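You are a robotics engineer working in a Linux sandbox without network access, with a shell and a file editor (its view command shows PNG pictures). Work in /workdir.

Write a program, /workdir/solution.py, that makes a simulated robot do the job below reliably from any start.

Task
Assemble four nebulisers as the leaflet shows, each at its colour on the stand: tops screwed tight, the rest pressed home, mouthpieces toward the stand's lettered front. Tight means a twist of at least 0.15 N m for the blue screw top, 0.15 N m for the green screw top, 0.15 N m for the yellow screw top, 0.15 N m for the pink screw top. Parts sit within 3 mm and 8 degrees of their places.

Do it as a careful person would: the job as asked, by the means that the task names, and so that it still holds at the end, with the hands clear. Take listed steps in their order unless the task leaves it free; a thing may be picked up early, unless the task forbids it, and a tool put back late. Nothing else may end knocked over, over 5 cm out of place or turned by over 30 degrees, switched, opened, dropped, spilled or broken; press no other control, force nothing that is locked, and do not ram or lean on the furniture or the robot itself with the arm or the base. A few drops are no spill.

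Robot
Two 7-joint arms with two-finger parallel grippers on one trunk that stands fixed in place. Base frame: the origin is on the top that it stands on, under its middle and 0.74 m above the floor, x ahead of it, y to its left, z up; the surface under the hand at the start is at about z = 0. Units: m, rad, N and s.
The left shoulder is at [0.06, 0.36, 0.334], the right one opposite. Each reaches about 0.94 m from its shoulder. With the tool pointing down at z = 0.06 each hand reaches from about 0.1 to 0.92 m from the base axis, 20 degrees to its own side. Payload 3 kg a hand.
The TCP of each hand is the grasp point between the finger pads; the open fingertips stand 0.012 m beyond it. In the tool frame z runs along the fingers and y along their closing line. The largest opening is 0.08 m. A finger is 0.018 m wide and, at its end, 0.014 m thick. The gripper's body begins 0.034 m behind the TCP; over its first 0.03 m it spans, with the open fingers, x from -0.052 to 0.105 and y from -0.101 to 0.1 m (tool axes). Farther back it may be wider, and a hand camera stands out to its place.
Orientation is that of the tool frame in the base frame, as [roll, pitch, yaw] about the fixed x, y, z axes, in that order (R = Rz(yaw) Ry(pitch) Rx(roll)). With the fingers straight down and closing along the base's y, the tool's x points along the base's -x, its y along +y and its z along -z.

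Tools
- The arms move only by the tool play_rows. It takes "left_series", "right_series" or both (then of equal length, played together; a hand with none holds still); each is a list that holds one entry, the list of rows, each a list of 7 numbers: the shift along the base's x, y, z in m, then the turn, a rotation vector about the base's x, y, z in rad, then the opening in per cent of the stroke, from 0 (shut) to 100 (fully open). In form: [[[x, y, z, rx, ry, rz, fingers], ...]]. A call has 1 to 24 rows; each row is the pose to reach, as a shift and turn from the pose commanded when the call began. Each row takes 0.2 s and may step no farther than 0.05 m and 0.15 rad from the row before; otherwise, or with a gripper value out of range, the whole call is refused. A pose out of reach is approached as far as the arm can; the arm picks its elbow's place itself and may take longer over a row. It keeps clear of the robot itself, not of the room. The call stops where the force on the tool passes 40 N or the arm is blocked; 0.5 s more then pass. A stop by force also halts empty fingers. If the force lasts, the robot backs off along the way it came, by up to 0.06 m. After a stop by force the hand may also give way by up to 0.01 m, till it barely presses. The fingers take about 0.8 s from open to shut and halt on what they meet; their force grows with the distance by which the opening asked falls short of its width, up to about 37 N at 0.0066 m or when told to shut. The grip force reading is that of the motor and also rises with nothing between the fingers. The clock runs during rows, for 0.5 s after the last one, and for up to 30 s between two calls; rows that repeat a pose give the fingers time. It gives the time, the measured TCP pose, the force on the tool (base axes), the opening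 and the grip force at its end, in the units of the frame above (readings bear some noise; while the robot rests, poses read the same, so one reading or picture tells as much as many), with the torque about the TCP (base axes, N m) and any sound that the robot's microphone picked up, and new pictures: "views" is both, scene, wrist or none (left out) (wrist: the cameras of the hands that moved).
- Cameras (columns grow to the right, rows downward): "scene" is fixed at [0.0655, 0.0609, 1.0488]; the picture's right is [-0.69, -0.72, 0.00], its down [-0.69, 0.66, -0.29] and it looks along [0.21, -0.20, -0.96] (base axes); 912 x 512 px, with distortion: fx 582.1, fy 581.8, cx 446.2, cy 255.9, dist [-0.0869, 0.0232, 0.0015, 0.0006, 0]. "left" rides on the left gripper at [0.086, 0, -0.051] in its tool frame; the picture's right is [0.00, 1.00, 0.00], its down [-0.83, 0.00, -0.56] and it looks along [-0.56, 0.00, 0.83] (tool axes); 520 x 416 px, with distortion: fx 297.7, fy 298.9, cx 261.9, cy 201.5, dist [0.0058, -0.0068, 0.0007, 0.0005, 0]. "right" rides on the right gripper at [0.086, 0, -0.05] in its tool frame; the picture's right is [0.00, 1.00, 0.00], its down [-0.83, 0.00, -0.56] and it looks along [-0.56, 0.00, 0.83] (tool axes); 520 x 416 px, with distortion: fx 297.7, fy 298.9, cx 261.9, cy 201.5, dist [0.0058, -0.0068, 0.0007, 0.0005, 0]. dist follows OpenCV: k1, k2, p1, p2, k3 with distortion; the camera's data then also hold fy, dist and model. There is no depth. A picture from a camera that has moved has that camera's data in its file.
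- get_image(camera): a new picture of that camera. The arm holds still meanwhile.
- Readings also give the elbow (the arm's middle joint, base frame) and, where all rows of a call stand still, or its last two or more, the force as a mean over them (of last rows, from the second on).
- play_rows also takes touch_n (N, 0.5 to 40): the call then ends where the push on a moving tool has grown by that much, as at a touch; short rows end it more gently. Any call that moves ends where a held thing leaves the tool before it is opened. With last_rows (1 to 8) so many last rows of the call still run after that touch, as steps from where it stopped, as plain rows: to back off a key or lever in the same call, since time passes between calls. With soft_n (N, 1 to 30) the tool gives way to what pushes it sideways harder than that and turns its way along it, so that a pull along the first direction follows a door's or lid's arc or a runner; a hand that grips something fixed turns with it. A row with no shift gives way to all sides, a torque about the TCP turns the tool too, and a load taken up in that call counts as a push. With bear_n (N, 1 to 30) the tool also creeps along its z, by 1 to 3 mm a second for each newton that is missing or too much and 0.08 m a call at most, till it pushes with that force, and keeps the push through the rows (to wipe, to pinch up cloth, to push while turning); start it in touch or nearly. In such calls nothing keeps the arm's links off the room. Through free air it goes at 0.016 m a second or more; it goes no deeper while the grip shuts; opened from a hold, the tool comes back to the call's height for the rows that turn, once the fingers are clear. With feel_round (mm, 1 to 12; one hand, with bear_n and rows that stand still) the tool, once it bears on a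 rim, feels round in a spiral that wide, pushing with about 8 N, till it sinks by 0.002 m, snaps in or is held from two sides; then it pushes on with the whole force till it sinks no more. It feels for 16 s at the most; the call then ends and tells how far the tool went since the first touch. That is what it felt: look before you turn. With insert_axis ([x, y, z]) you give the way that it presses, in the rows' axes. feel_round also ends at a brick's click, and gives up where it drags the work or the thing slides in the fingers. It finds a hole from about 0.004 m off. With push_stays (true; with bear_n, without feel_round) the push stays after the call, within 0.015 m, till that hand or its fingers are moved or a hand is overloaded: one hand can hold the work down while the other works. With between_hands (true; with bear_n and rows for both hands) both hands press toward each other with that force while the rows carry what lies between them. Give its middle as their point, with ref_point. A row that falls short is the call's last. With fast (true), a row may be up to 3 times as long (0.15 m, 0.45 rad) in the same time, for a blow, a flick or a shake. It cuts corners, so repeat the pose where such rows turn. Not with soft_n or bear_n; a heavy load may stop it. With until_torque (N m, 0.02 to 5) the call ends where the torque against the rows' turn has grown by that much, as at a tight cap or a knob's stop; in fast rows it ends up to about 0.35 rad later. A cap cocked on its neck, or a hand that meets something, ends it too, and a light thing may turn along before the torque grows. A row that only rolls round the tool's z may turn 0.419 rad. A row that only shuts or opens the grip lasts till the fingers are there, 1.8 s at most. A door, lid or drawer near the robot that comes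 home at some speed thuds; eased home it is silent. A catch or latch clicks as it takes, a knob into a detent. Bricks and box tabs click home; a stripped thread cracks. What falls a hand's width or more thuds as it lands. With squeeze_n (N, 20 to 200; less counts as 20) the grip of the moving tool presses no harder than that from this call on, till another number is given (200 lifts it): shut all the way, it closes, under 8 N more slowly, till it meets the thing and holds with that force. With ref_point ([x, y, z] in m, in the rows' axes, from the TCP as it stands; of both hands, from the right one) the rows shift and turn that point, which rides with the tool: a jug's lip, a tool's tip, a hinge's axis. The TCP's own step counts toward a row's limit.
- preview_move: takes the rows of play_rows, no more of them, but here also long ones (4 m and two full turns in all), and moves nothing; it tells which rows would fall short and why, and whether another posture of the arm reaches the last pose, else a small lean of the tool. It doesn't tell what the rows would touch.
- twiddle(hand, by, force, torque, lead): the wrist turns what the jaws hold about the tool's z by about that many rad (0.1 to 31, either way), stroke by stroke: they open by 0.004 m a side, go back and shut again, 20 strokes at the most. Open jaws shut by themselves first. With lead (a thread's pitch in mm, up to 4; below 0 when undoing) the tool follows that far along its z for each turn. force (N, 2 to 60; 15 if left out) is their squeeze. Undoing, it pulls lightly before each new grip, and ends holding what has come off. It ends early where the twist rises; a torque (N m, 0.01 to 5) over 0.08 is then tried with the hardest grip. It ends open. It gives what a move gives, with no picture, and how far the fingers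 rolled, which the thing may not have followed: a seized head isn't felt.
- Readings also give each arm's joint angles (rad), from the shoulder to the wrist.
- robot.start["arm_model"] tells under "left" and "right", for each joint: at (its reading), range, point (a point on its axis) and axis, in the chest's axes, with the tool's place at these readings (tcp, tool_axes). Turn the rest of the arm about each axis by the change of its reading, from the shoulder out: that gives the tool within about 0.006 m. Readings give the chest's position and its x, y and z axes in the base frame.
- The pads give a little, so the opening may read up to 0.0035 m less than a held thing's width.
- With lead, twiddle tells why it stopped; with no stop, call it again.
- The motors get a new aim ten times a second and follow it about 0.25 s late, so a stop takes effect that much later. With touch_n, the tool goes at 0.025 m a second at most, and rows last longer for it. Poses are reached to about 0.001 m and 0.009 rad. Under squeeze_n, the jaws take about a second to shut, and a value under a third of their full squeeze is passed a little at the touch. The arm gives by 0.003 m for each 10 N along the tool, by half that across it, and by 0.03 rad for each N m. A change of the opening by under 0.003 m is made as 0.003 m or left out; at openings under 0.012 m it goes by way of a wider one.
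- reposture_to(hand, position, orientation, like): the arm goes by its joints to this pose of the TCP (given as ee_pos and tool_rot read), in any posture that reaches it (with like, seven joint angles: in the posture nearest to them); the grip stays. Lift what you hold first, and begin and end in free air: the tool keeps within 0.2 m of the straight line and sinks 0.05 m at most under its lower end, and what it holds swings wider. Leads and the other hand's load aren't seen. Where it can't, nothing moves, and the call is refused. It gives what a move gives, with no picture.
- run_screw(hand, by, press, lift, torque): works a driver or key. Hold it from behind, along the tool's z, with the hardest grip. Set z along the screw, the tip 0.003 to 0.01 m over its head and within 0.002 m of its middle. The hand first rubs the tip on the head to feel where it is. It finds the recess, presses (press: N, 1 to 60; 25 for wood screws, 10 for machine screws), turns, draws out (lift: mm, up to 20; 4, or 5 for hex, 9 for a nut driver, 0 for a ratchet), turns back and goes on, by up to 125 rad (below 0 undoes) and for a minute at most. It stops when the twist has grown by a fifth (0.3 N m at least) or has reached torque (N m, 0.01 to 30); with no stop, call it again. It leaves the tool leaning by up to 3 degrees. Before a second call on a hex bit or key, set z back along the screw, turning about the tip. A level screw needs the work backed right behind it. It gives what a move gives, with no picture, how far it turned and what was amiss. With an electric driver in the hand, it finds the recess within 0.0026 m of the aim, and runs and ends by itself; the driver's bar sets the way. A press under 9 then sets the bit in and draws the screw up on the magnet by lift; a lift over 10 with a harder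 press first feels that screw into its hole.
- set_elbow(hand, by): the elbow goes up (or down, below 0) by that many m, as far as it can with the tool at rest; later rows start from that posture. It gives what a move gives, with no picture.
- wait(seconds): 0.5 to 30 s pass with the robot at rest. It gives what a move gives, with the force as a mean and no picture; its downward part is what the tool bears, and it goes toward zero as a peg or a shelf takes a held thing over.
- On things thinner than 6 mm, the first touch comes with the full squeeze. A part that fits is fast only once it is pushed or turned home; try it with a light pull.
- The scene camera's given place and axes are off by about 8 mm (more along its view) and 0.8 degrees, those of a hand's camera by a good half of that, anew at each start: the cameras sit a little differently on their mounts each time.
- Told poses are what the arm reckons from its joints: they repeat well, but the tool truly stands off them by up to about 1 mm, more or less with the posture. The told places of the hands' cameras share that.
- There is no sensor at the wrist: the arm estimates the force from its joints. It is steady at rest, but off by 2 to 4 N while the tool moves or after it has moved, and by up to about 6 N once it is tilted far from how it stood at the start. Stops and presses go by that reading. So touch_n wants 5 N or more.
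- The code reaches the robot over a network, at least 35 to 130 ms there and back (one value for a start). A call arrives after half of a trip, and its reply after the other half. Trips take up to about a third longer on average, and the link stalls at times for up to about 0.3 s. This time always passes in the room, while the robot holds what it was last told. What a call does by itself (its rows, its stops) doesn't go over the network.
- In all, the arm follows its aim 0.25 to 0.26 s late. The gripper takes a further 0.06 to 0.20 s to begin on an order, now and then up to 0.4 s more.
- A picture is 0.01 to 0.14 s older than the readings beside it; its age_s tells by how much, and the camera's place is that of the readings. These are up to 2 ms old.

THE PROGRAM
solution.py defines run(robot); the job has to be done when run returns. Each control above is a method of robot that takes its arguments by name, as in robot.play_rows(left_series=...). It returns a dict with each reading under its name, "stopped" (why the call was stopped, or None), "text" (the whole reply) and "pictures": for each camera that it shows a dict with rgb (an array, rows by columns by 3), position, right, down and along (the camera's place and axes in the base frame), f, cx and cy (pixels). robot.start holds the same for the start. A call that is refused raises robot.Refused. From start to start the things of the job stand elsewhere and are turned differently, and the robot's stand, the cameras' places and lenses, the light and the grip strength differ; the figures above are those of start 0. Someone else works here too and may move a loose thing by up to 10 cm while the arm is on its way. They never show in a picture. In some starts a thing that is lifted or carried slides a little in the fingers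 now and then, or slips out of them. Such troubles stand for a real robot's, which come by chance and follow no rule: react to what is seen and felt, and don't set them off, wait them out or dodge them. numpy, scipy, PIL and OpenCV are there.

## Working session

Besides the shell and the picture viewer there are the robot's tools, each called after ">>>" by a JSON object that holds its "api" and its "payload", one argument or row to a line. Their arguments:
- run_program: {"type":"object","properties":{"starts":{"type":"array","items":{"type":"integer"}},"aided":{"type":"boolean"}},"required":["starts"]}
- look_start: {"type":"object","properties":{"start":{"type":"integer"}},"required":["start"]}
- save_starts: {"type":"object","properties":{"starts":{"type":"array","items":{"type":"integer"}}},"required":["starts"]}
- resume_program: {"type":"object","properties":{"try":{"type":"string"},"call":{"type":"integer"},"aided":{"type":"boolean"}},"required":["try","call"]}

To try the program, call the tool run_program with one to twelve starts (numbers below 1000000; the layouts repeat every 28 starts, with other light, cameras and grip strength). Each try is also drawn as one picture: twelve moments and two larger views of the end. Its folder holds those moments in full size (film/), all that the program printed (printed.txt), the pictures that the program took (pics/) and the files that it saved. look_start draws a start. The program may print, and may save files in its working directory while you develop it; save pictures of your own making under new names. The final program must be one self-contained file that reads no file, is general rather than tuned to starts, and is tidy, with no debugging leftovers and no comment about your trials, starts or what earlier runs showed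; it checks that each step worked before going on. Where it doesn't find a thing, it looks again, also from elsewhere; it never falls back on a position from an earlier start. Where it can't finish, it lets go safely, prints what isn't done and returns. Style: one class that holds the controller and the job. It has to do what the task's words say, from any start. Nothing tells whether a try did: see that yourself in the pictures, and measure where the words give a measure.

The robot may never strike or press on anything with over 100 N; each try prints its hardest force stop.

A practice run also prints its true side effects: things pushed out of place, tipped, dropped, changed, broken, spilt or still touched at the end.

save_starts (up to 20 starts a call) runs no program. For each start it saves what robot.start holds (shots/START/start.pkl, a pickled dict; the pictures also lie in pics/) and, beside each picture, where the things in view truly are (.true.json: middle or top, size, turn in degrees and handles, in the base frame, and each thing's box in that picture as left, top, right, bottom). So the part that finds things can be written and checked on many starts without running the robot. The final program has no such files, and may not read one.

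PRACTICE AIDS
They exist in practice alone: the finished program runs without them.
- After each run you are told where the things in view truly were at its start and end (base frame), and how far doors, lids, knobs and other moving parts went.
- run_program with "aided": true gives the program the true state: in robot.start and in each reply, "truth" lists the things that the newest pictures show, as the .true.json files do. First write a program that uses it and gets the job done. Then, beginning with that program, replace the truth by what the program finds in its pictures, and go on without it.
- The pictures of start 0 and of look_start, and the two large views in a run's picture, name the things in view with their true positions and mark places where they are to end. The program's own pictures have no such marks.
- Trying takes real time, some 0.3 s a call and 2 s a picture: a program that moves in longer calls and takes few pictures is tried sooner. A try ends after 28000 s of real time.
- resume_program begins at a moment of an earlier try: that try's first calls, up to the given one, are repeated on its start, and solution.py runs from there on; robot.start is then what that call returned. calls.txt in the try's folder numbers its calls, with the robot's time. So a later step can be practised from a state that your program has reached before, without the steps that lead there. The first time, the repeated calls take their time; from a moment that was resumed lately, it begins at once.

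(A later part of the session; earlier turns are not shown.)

View /workdir/dev/m0.png

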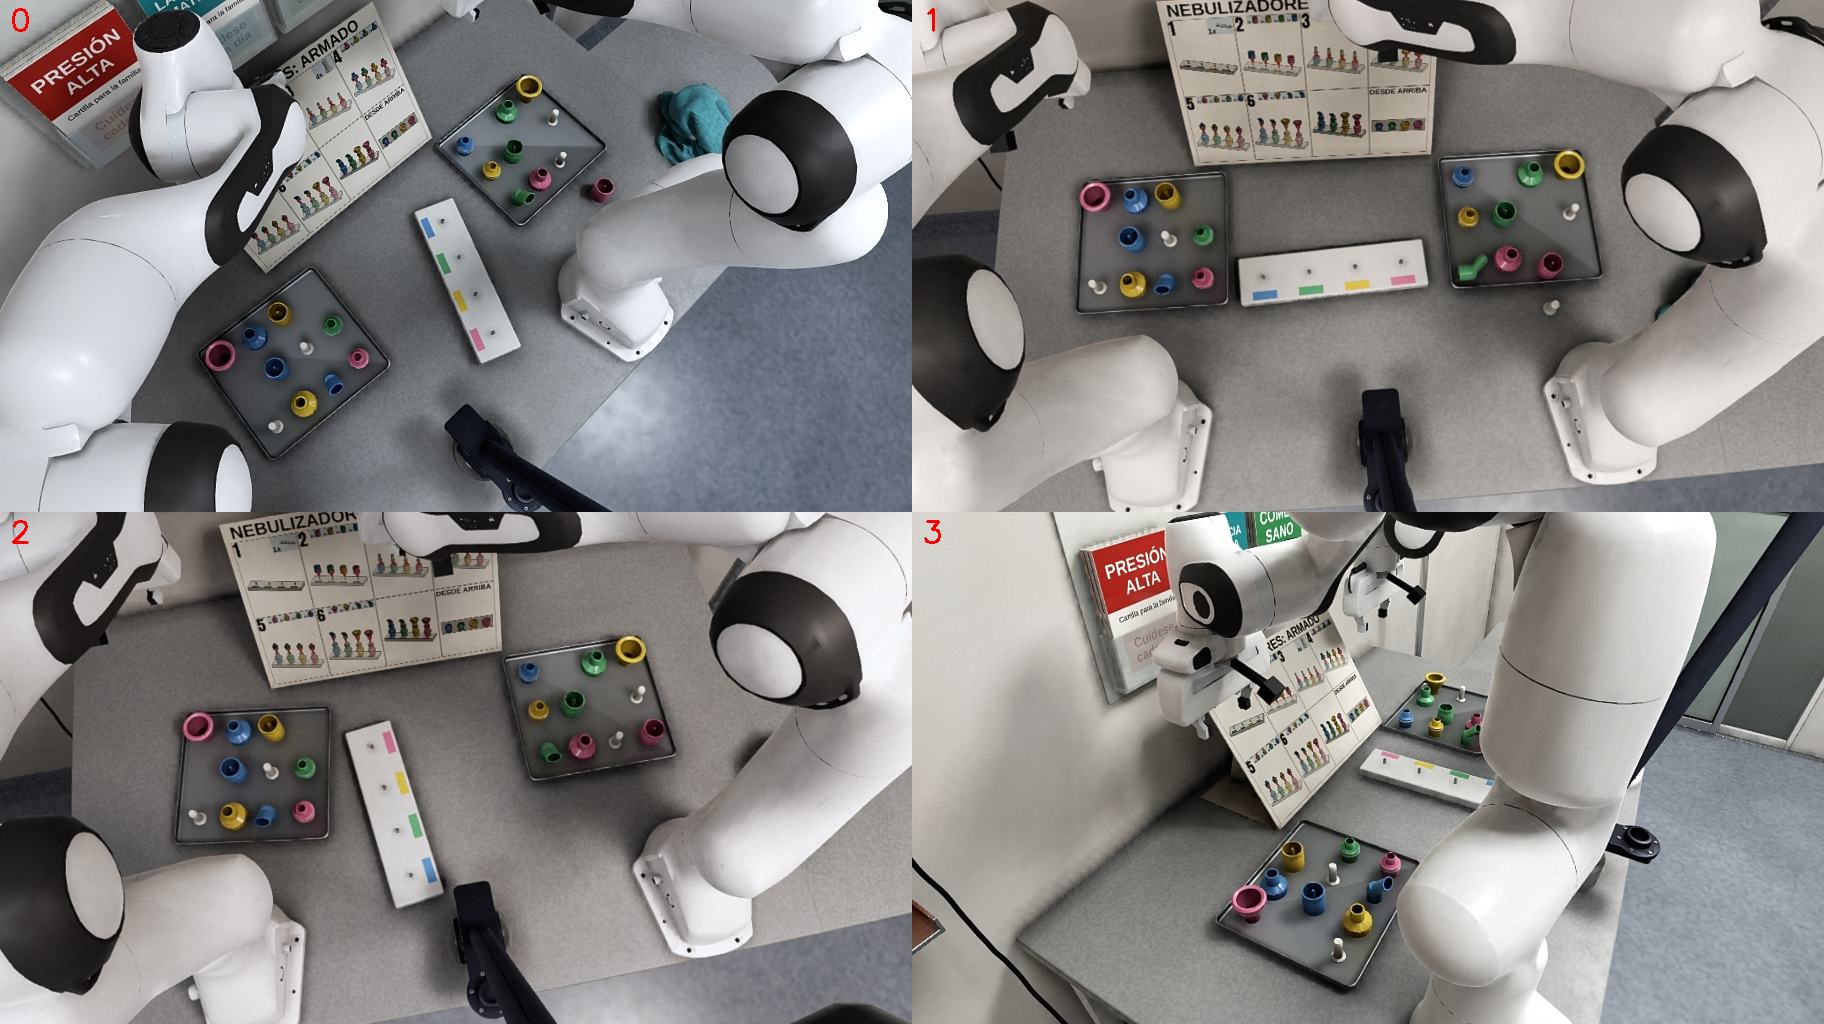

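View /workdir/dev/m1.png

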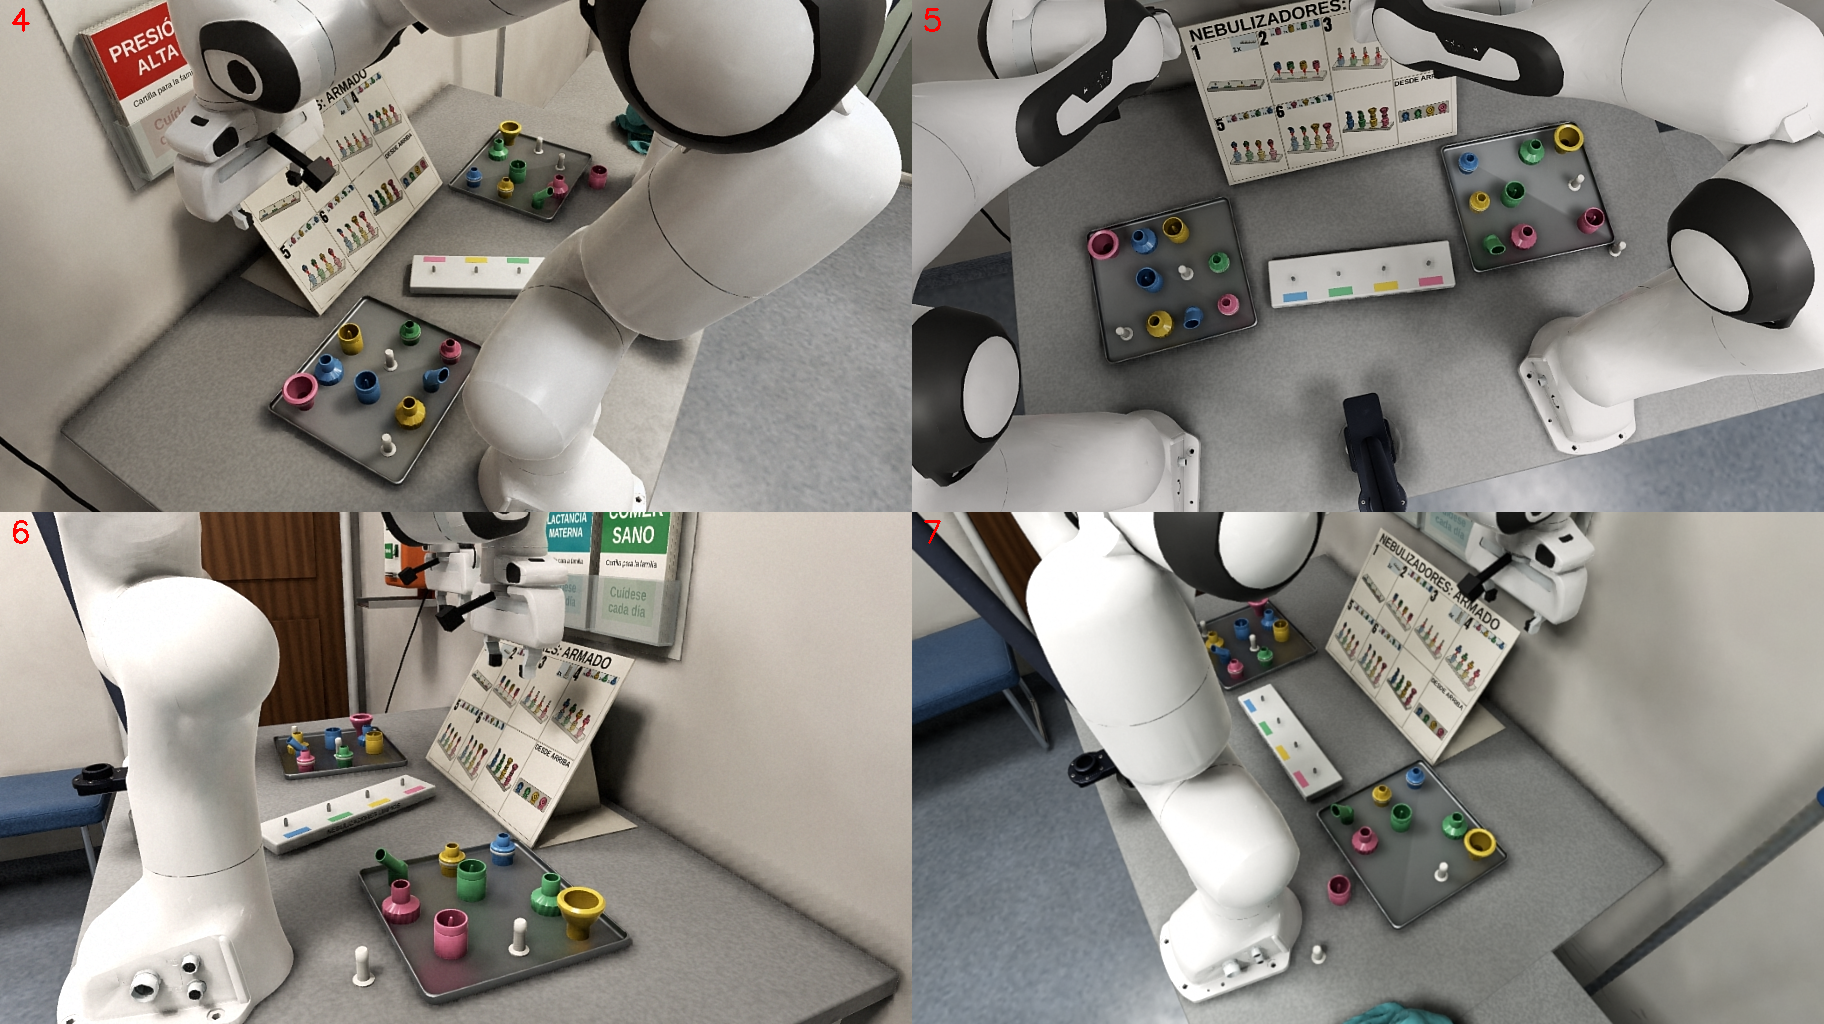

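View /workdir/dev/m2.png

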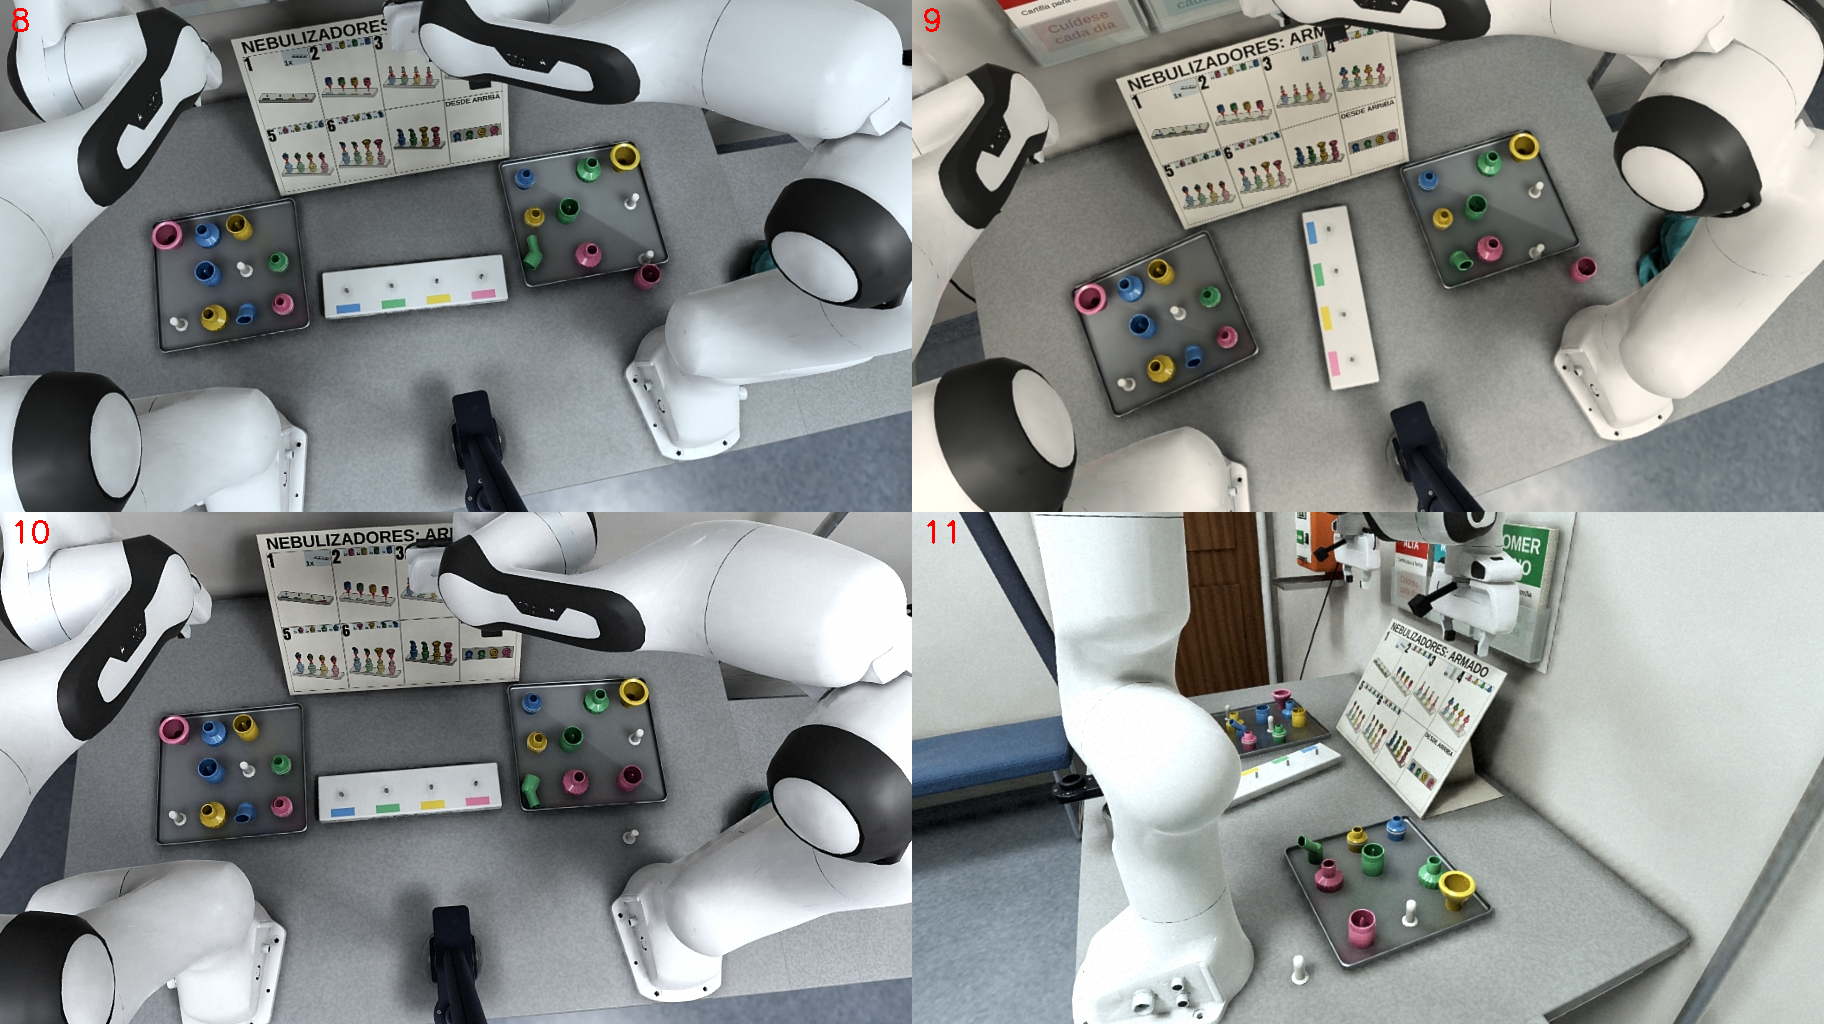

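View /workdir/dev/m3.png

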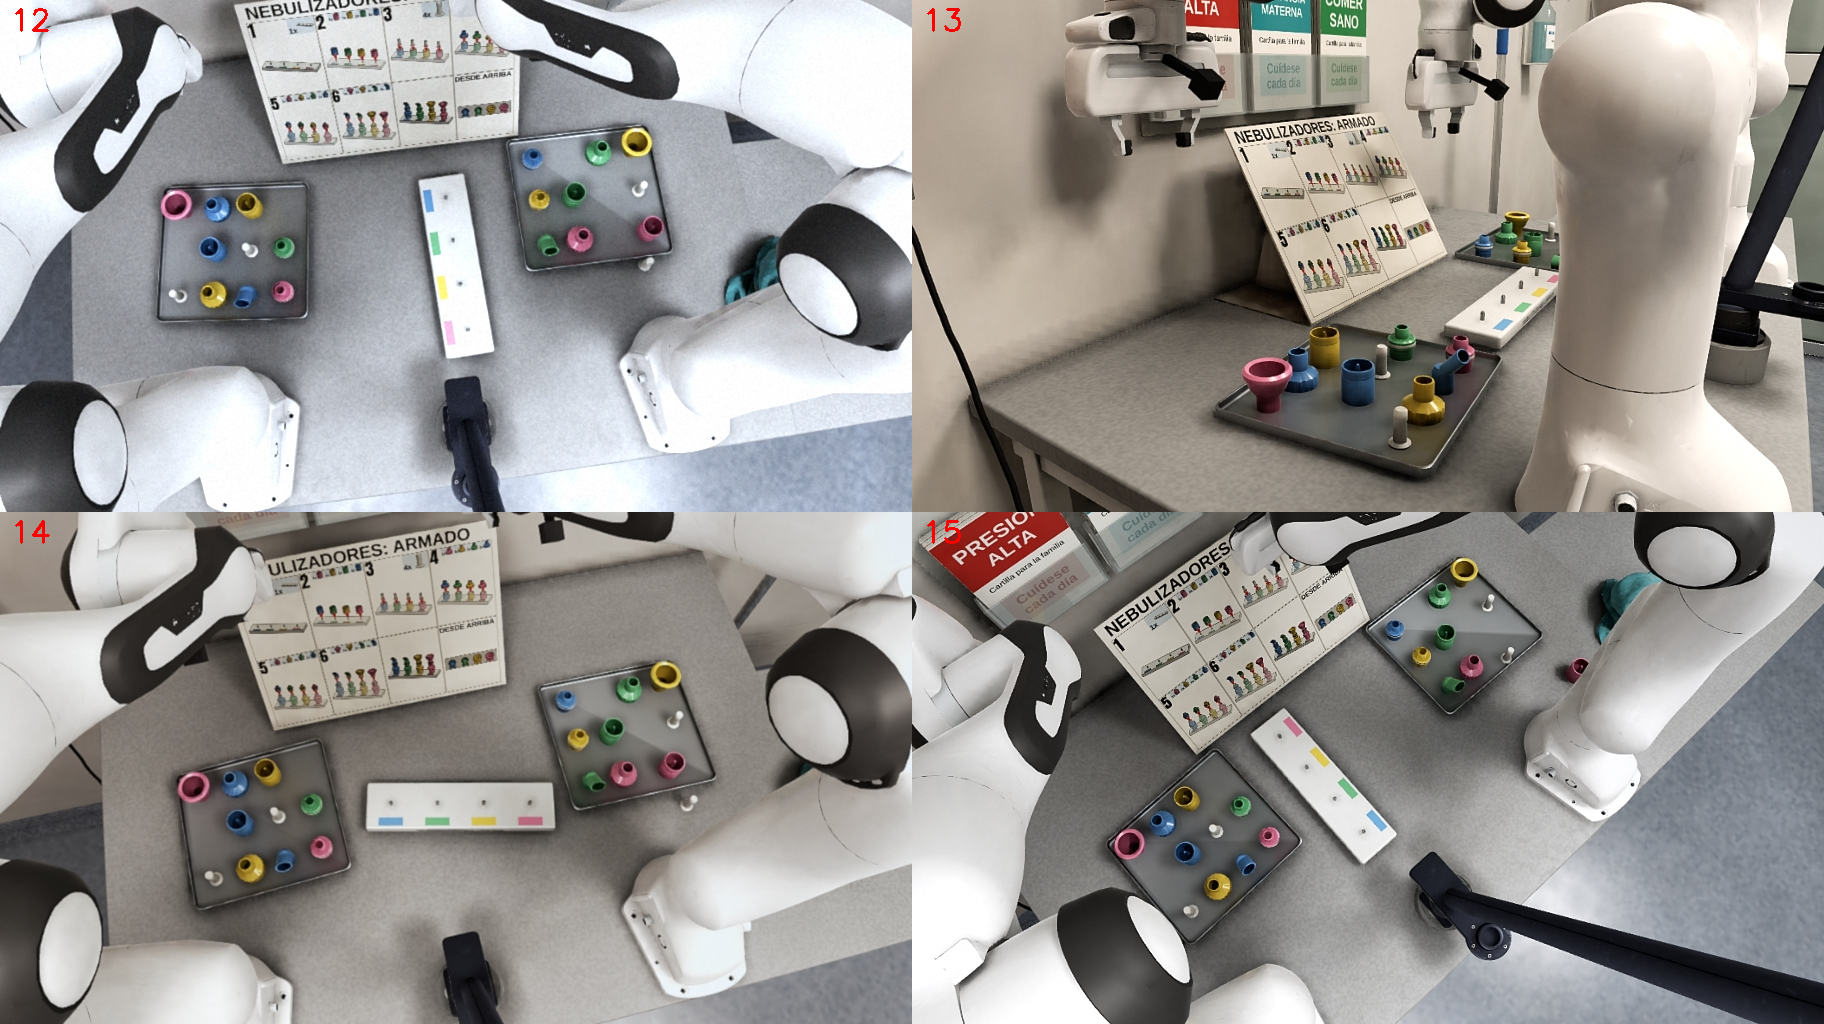

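View /workdir/dev/m4.png

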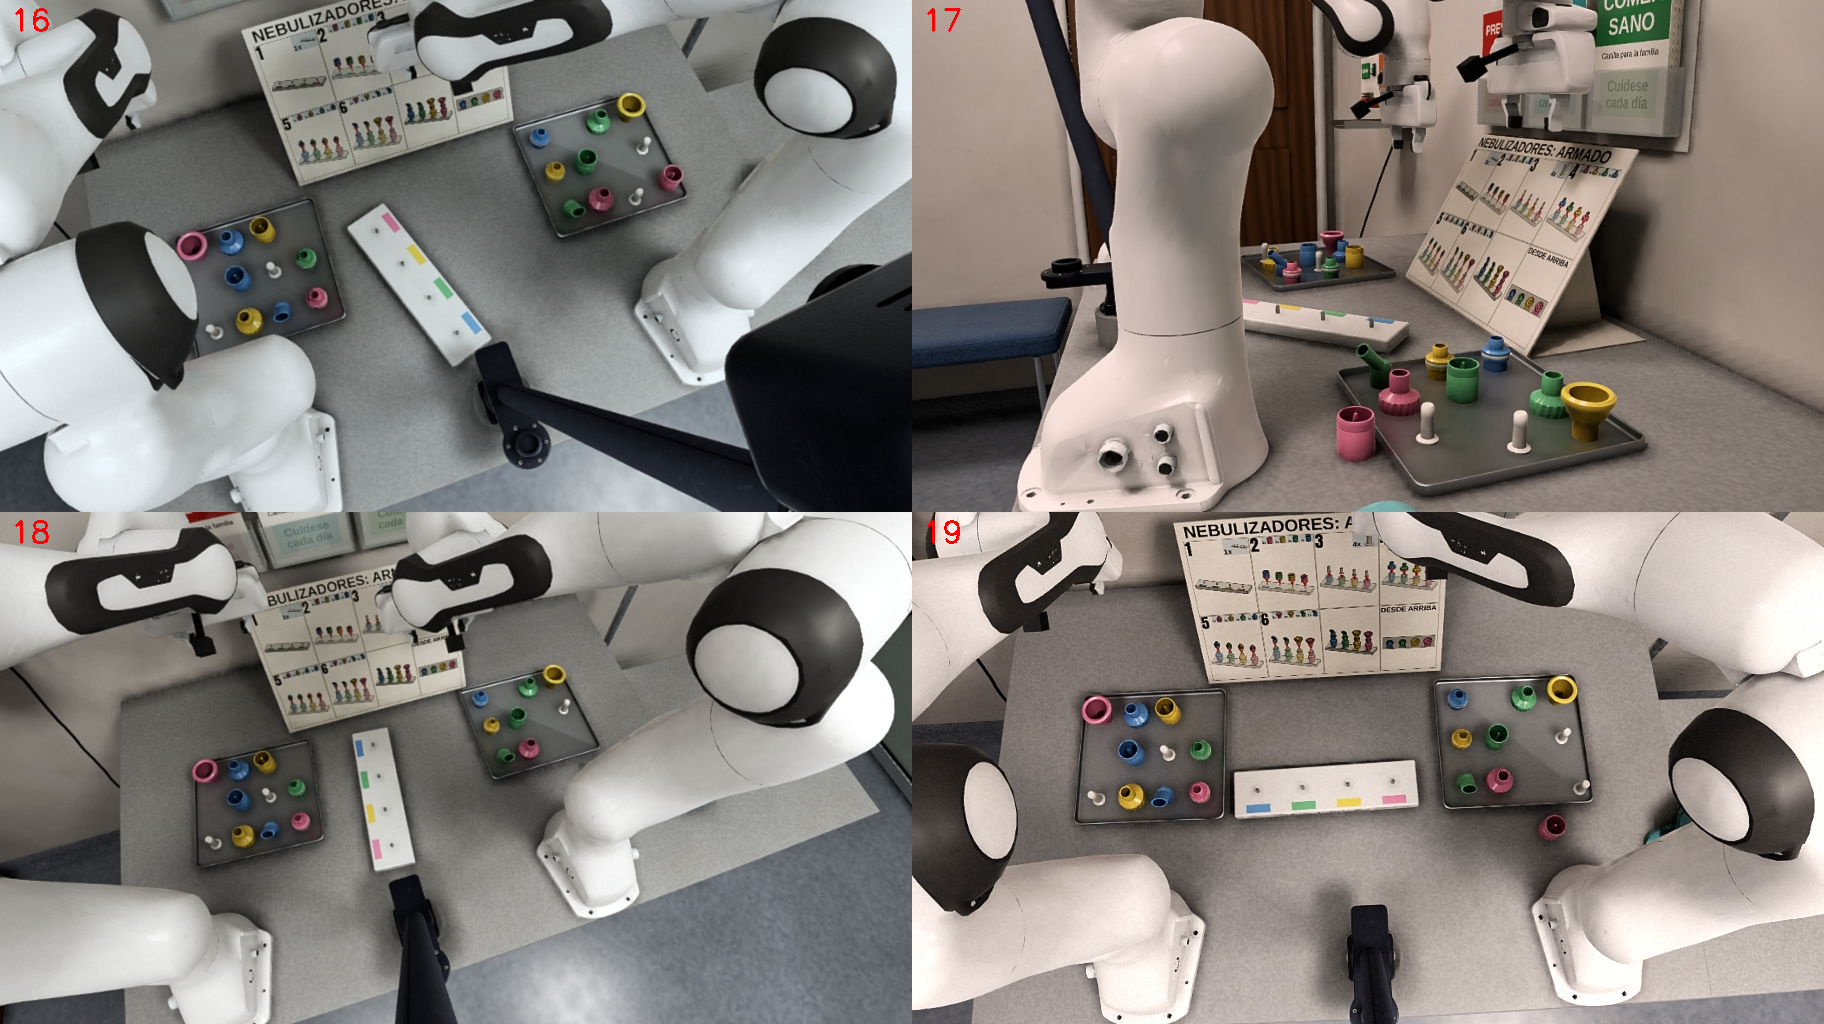

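View /workdir/dev/m5.png

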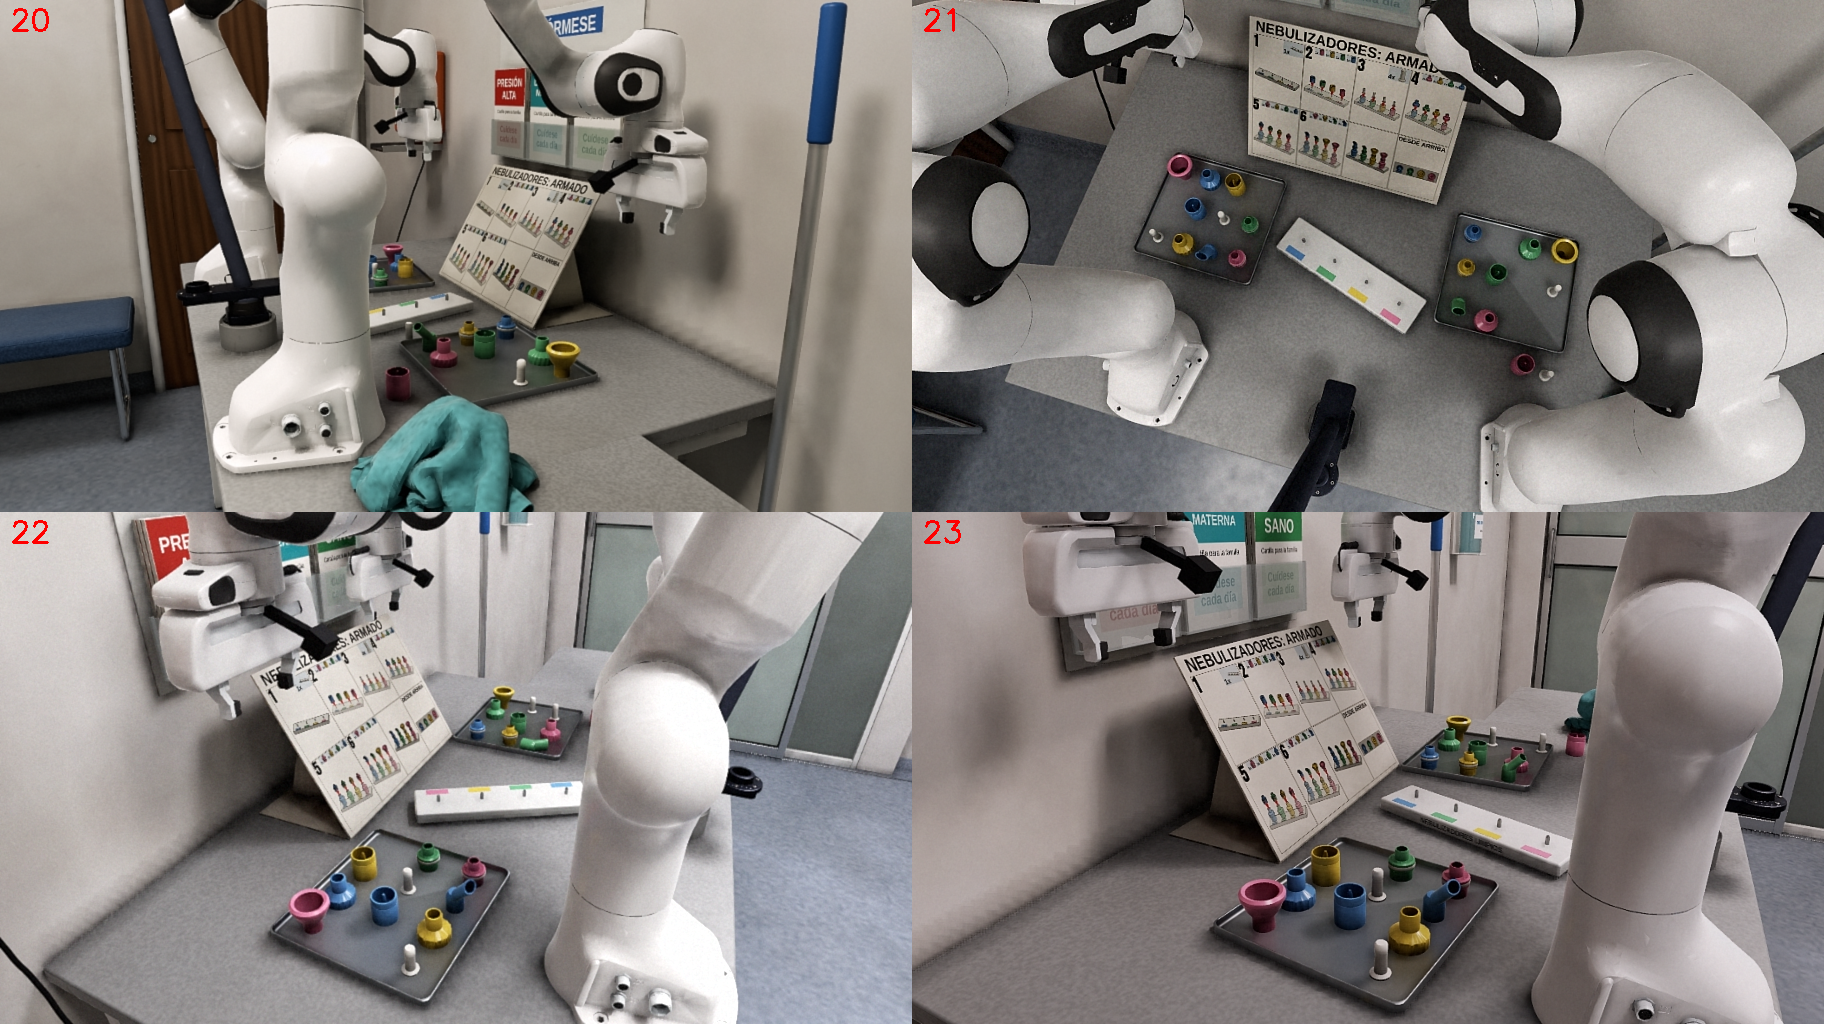

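View /workdir/dev/m6.png

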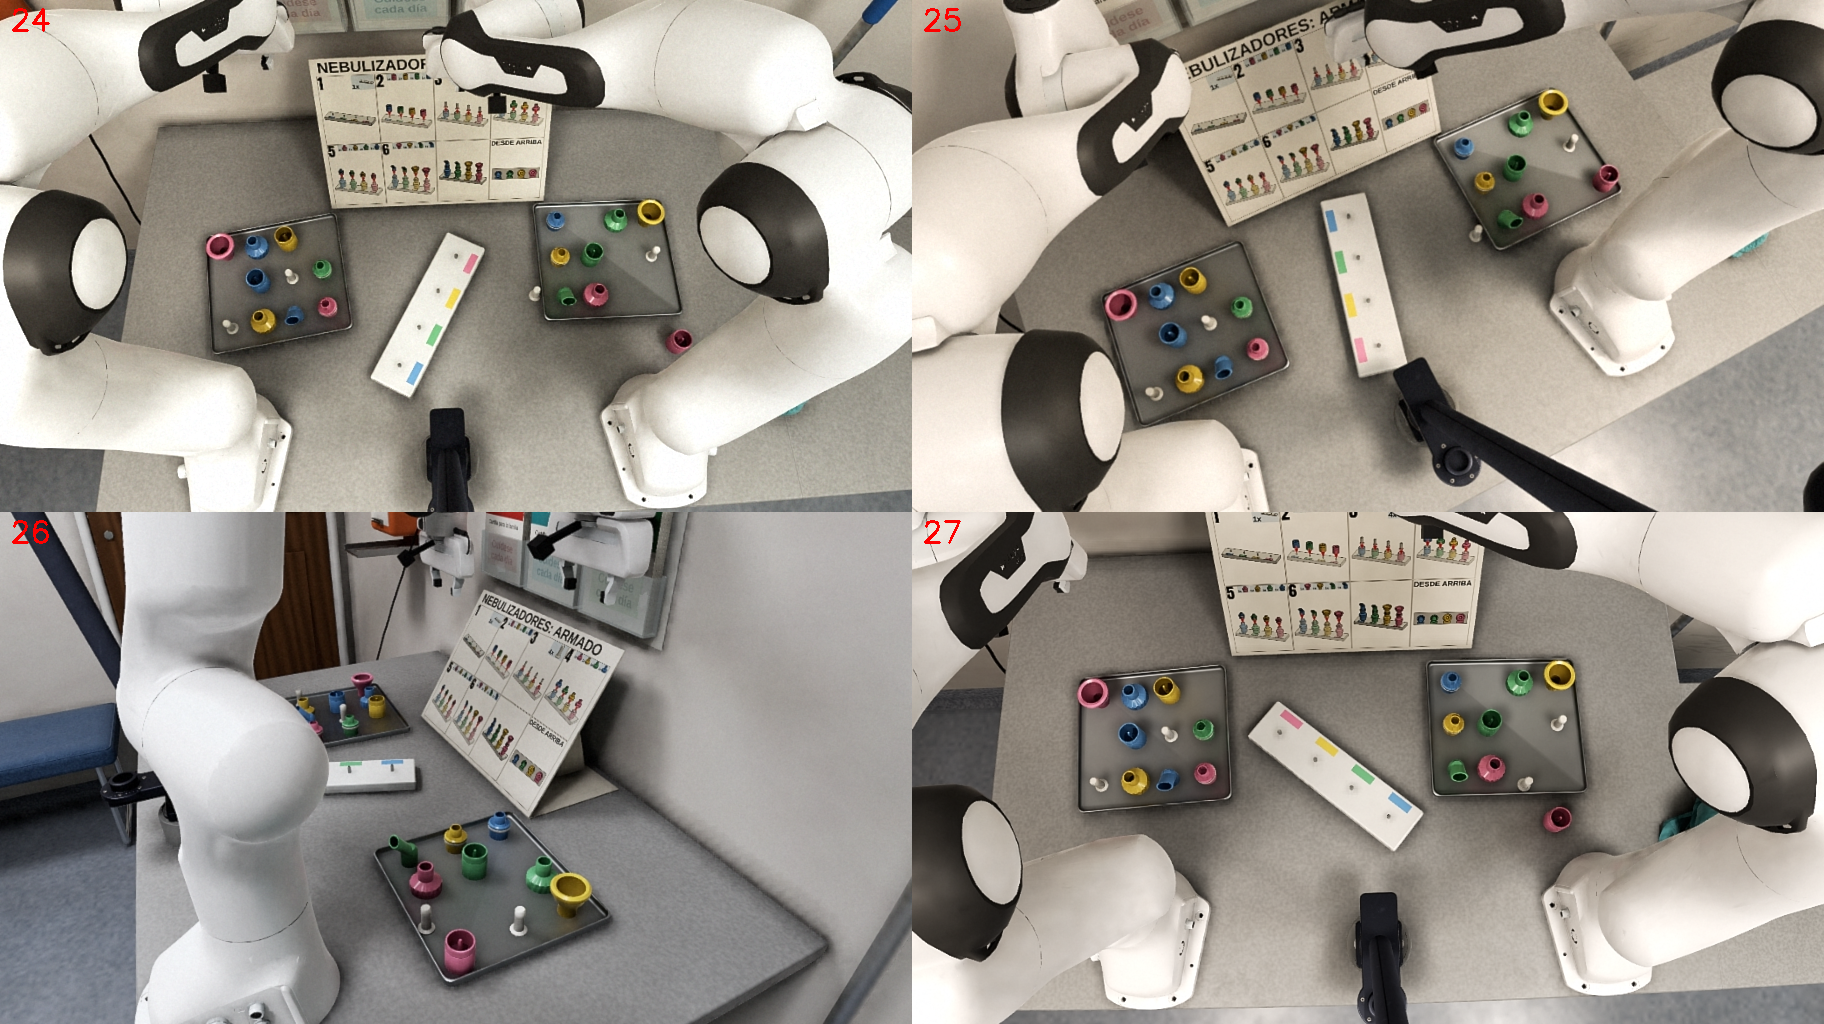

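```bash
cd /workdir; python3 - <<'E'
import pickle, numpy as np
np.set_printoptions(precision=3,suppress=True,linewidth=200)
for s in range(28):
    st=pickle.load(open(f'shots/{s}/start.pkl','rb'))
    p=st['pictures']
    print(s,np.array(st['left_ee_pos']),np.array(st['right_ee_pos']),p['scene']['position'],p['left']['f'],p['left']['cx'],p['left']['cy'],p['left']['dist'],p['right']['f'],p['left']['rgb'].shape)
E
cat > dev/base.py <<'E'
import numpy as np, pickle
from scipy.spatial.transform import Rotation as Rot
DOWN=np.diag([-1.,1.,-1.])
def rz(a): return Rot.from_rotvec([0,0,a]).as_matrix()
def ry(a): return Rot.from_rotvec([0,a,0]).as_matrix()
def rx(a): return Rot.from_rotvec([a,0,0]).as_matrix()
class B:
    def __init__(s,robot):
        s.r=robot; s.last=robot.start; s.log=[]
        s.grip={h:min(100.,robot.start[h+'_grip_width']/0.08*100) for h in('left','right')}
    def pose(s,h):
        return np.array(s.last[h+'_ee_pos']),Rot.from_euler('xyz',s.last[h+'_tool_rot']).as_matrix()
    def note(s,tag,r,show=True):
        s.last=r; s.log.append((tag,r))
        if show: print('##',tag,'|',r['text'].replace('\n',' | ')[:1500])
        return r
    def move(s,h,p=None,R=None,g=None,step=0.04,rstep=0.14,views='none',tag='',hold=0,show=False,**kw):
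        p0,R0=s.pose(h)
        p=p0 if p is None else np.array(p,float); R=R0 if R is None else R
        if g is not None: s.grip[h]=g
        d=p-p0; w=Rot.from_matrix(R@R0.T).as_rotvec()
        n=max(1,int(np.ceil(max(np.linalg.norm(d)/step,np.linalg.norm(w)/rstep))))
        k=int(np.ceil((n+hold)/24)); m=int(np.ceil(n/k))
        for j in range(k):
            rows=[[*map(float,d/k*i/m),*map(float,w/k*i/m),float(s.grip[h])] for i in range(1,m+1)]
            if j==k-1: rows=(rows+[rows[-1]]*hold)[:24]
            r=s.r.play_rows(**{h+'_series':[rows]},views=views if j==k-1 else 'none',**kw)
            s.note(tag,r,show or bool(r['stopped']))
            if r['stopped']: break
        p1,R1=s.pose(h)
        print(tag,h,'t',r['time'],'err',np.round((p1-p)*1000,1),np.round(Rot.from_matrix(R1@R.T).as_rotvec(),4),'F',r[h+'_contact_force'],'w',r[h+'_grip_width'],'q',r[h+'_joint angles'])
        return r
    def save(s,name='log.pkl'):
        pickle.dump(s.log,open(name,'wb'))
E
cat > dev/e1.py <<'E'
def run(robot):
    b=B(robot)
    print(robot.start.get('truth'))
    R=ry(-0.35)@DOWN
    b.move('right',[0.42,-0.037,0.30],DOWN)
    for z,x in ((0.24,0.47),(0.16,0.43)):
        for y in (-0.04,0.07,0.18):
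            b.move('right',[x,y,z],R,views='wrist',tag='leaf')
    b.move('right',[0.3,0.0,0.2],DOWN)
    b.move('right',[0.24,0.06,0.12],DOWN,views='wrist',tag='stand',show=True)
    b.move('right',[0.30,-0.26,0.2],DOWN,views='wrist',tag='tray')
    b.move('right',[0.33,-0.2,0.11],DOWN,views='wrist',tag='tray')
    b.move('right',[0.33,-0.33,0.11],DOWN,views='wrist',tag='tray')
    b.move('left',[0.30,0.36,0.2],DOWN,views='wrist',tag='tray')
    b.move('left',[0.27,0.33,0.11],DOWN,views='wrist',tag='tray')
    b.move('left',[0.38,0.41,0.11],DOWN,views='wrist',tag='tray')
    b.save()
E
cat dev/base.py dev/e1.py > solution.py
```

```text
0 [ 0.556 -0.019  0.267] [ 0.47  -0.449  0.344] [0.066 0.061 1.049] 297.7 261.9 201.5 [ 0.006 -0.007  0.001  0.001  0.   ] 297.7 (416, 520, 3)
1 [0.487 0.462 0.265] [ 0.577 -0.037  0.263] [0.003 0.03  1.062] 297.7 261.9 201.5 [ 0.006 -0.007  0.001  0.001  0.   ] 297.7 (416, 520, 3)
2 [0.483 0.398 0.334] [ 0.539 -0.029  0.274] [-0.064  0.053  1.04 ] 297.7 261.9 201.5 [ 0.006 -0.007  0.001  0.001  0.   ] 297.7 (416, 520, 3)
3 [0.531 0.199 0.256] [ 0.505 -0.242  0.263] [0.032 0.694 0.666] 297.7 261.9 201.5 [ 0.006 -0.007  0.001  0.001  0.   ] 297.7 (416, 520, 3)
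4 [0.457 0.329 0.318] [ 0.557 -0.054  0.333] [0.006 0.687 0.743] 297.7 261.9 201.5 [ 0.006 -0.007  0.001  0.001  0.   ] 297.7 (416, 520, 3)
5 [0.561 0.239 0.287] [ 0.529 -0.189  0.287] [0.026 0.009 1.081] 297.7 261.9 201.5 [ 0.006 -0.007  0.001  0.001  0.   ] 297.7 (416, 520, 3)
6 [0.561 0.206 0.294] [ 0.485 -0.176  0.255] [ 0.077 -0.914  0.398] 297.7 261.9 201.5 [ 0.006 -0.007  0.001  0.001  0.   ] 297.7 (416, 520, 3)
7 [0.501 0.26  0.286] [ 0.581 -0.27   0.337] [ 0.038 -0.714  0.795] 297.7 261.9 201.5 [ 0.006 -0.007  0.001  0.001  0.   ] 297.7 (416, 520, 3)
8 [0.501 0.348 0.33 ] [ 0.516 -0.07   0.321] [-0.008  0.064  1.078] 297.7 261.9 201.5 [ 0.006 -0.007  0.001  0.001  0.   ] 297.7 (416, 520, 3)
9 [0.543 0.437 0.279] [ 0.614 -0.042  0.323] [0.052 0.092 1.065] 297.7 261.9 201.5 [ 0.006 -0.007  0.001  0.001  0.   ] 297.7 (416, 520, 3)
10 [0.432 0.383 0.332] [ 0.48  -0.071  0.297] [-0.042  0.029  1.075] 297.7 261.9 201.5 [ 0.006 -0.007  0.001  0.001  0.   ] 297.7 (416, 520, 3)
11 [0.603 0.353 0.335] [ 0.583 -0.144  0.313] [ 0.067 -0.834  0.544] 297.7 261.9 201.5 [ 0.006 -0.007  0.001  0.001  0.   ] 297.7 (416, 520, 3)
12 [0.492 0.381 0.308] [ 0.542 -0.141  0.3  ] [0.053 0.035 1.08 ] 297.7 261.9 201.5 [ 0.006 -0.007  0.001  0.001  0.   ] 297.7 (416, 520, 3)
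13 [0.608 0.33  0.266] [ 0.463 -0.144  0.251] [0.    0.832 0.35 ] 297.7 261.9 201.5 [ 0.006 -0.007  0.001  0.001  0.   ] 297.7 (416, 520, 3)
14 [0.527 0.248 0.31 ] [ 0.583 -0.207  0.339] [-0.017  0.03   1.048] 297.7 261.9 201.5 [ 0.006 -0.007  0.001  0.001  0.   ] 297.7 (416, 520, 3)
15 [0.58  0.312 0.265] [ 0.539 -0.152  0.272] [0.057 0.154 1.066] 297.7 261.9 201.5 [ 0.006 -0.007  0.001  0.001  0.   ] 297.7 (416, 520, 3)
16 [0.51  0.438 0.292] [ 0.481 -0.063  0.25 ] [-0.1    0.142  1.08 ] 297.7 261.9 201.5 [ 0.006 -0.007  0.001  0.001  0.   ] 297.7 (416, 520, 3)
17 [0.512 0.226 0.246] [ 0.533 -0.172  0.3  ] [ 0.042 -0.937  0.332] 297.7 261.9 201.5 [ 0.006 -0.007  0.001  0.001  0.   ] 297.7 (416, 520, 3)
18 [0.526 0.192 0.299] [ 0.45  -0.18   0.258] [-0.097 -0.019  0.882] 297.7 261.9 201.5 [ 0.006 -0.007  0.001  0.001  0.   ] 297.7 (416, 520, 3)
19 [0.524 0.42  0.28 ] [ 0.543 -0.098  0.325] [-0.011  0.016  1.07 ] 297.7 261.9 201.5 [ 0.006 -0.007  0.001  0.001  0.   ] 297.7 (416, 520, 3)
20 [0.461 0.318 0.293] [ 0.573 -0.36   0.241] [-0.12  -1.145  0.428] 297.7 261.9 201.5 [ 0.006 -0.007  0.001  0.001  0.   ] 297.7 (416, 520, 3)
21 [0.502 0.447 0.294] [ 0.579 -0.091  0.324] [ 0.015 -0.053  1.049] 297.7 261.9 201.5 [ 0.006 -0.007  0.001  0.001  0.   ] 297.7 (416, 520, 3)
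22 [0.474 0.412 0.317] [ 0.606 -0.096  0.288] [0.061 0.847 0.531] 297.7 261.9 201.5 [ 0.006 -0.007  0.001  0.001  0.   ] 297.7 (416, 520, 3)
23 [0.55  0.413 0.316] [ 0.542 -0.13   0.278] [0.075 0.893 0.418] 297.7 261.9 201.5 [ 0.006 -0.007  0.001  0.001  0.   ] 297.7 (416, 520, 3)
24 [0.579 0.306 0.327] [ 0.553 -0.089  0.286] [-0.054  0.005  1.05 ] 297.7 261.9 201.5 [ 0.006 -0.007  0.001  0.001  0.   ] 297.7 (416, 520, 3)
25 [0.516 0.217 0.27 ] [ 0.485 -0.177  0.246] [-0.037  0.113  1.06 ] 297.7 261.9 201.5 [ 0.006 -0.007  0.001  0.001  0.   ] 297.7 (416, 520, 3)
26 [0.592 0.305 0.258] [ 0.625 -0.128  0.344] [ 0.061 -0.813  0.556] 297.7 261.9 201.5 [ 0.006 -0.007  0.001  0.001  0.   ] 297.7 (416, 520, 3)
27 [0.484 0.466 0.286] [ 0.578 -0.071  0.315] [0.035 0.033 1.054] 297.7 261.9 201.5 [ 0.006 -0.007  0.001  0.001  0.   ] 297.7 (416, 520, 3)
```

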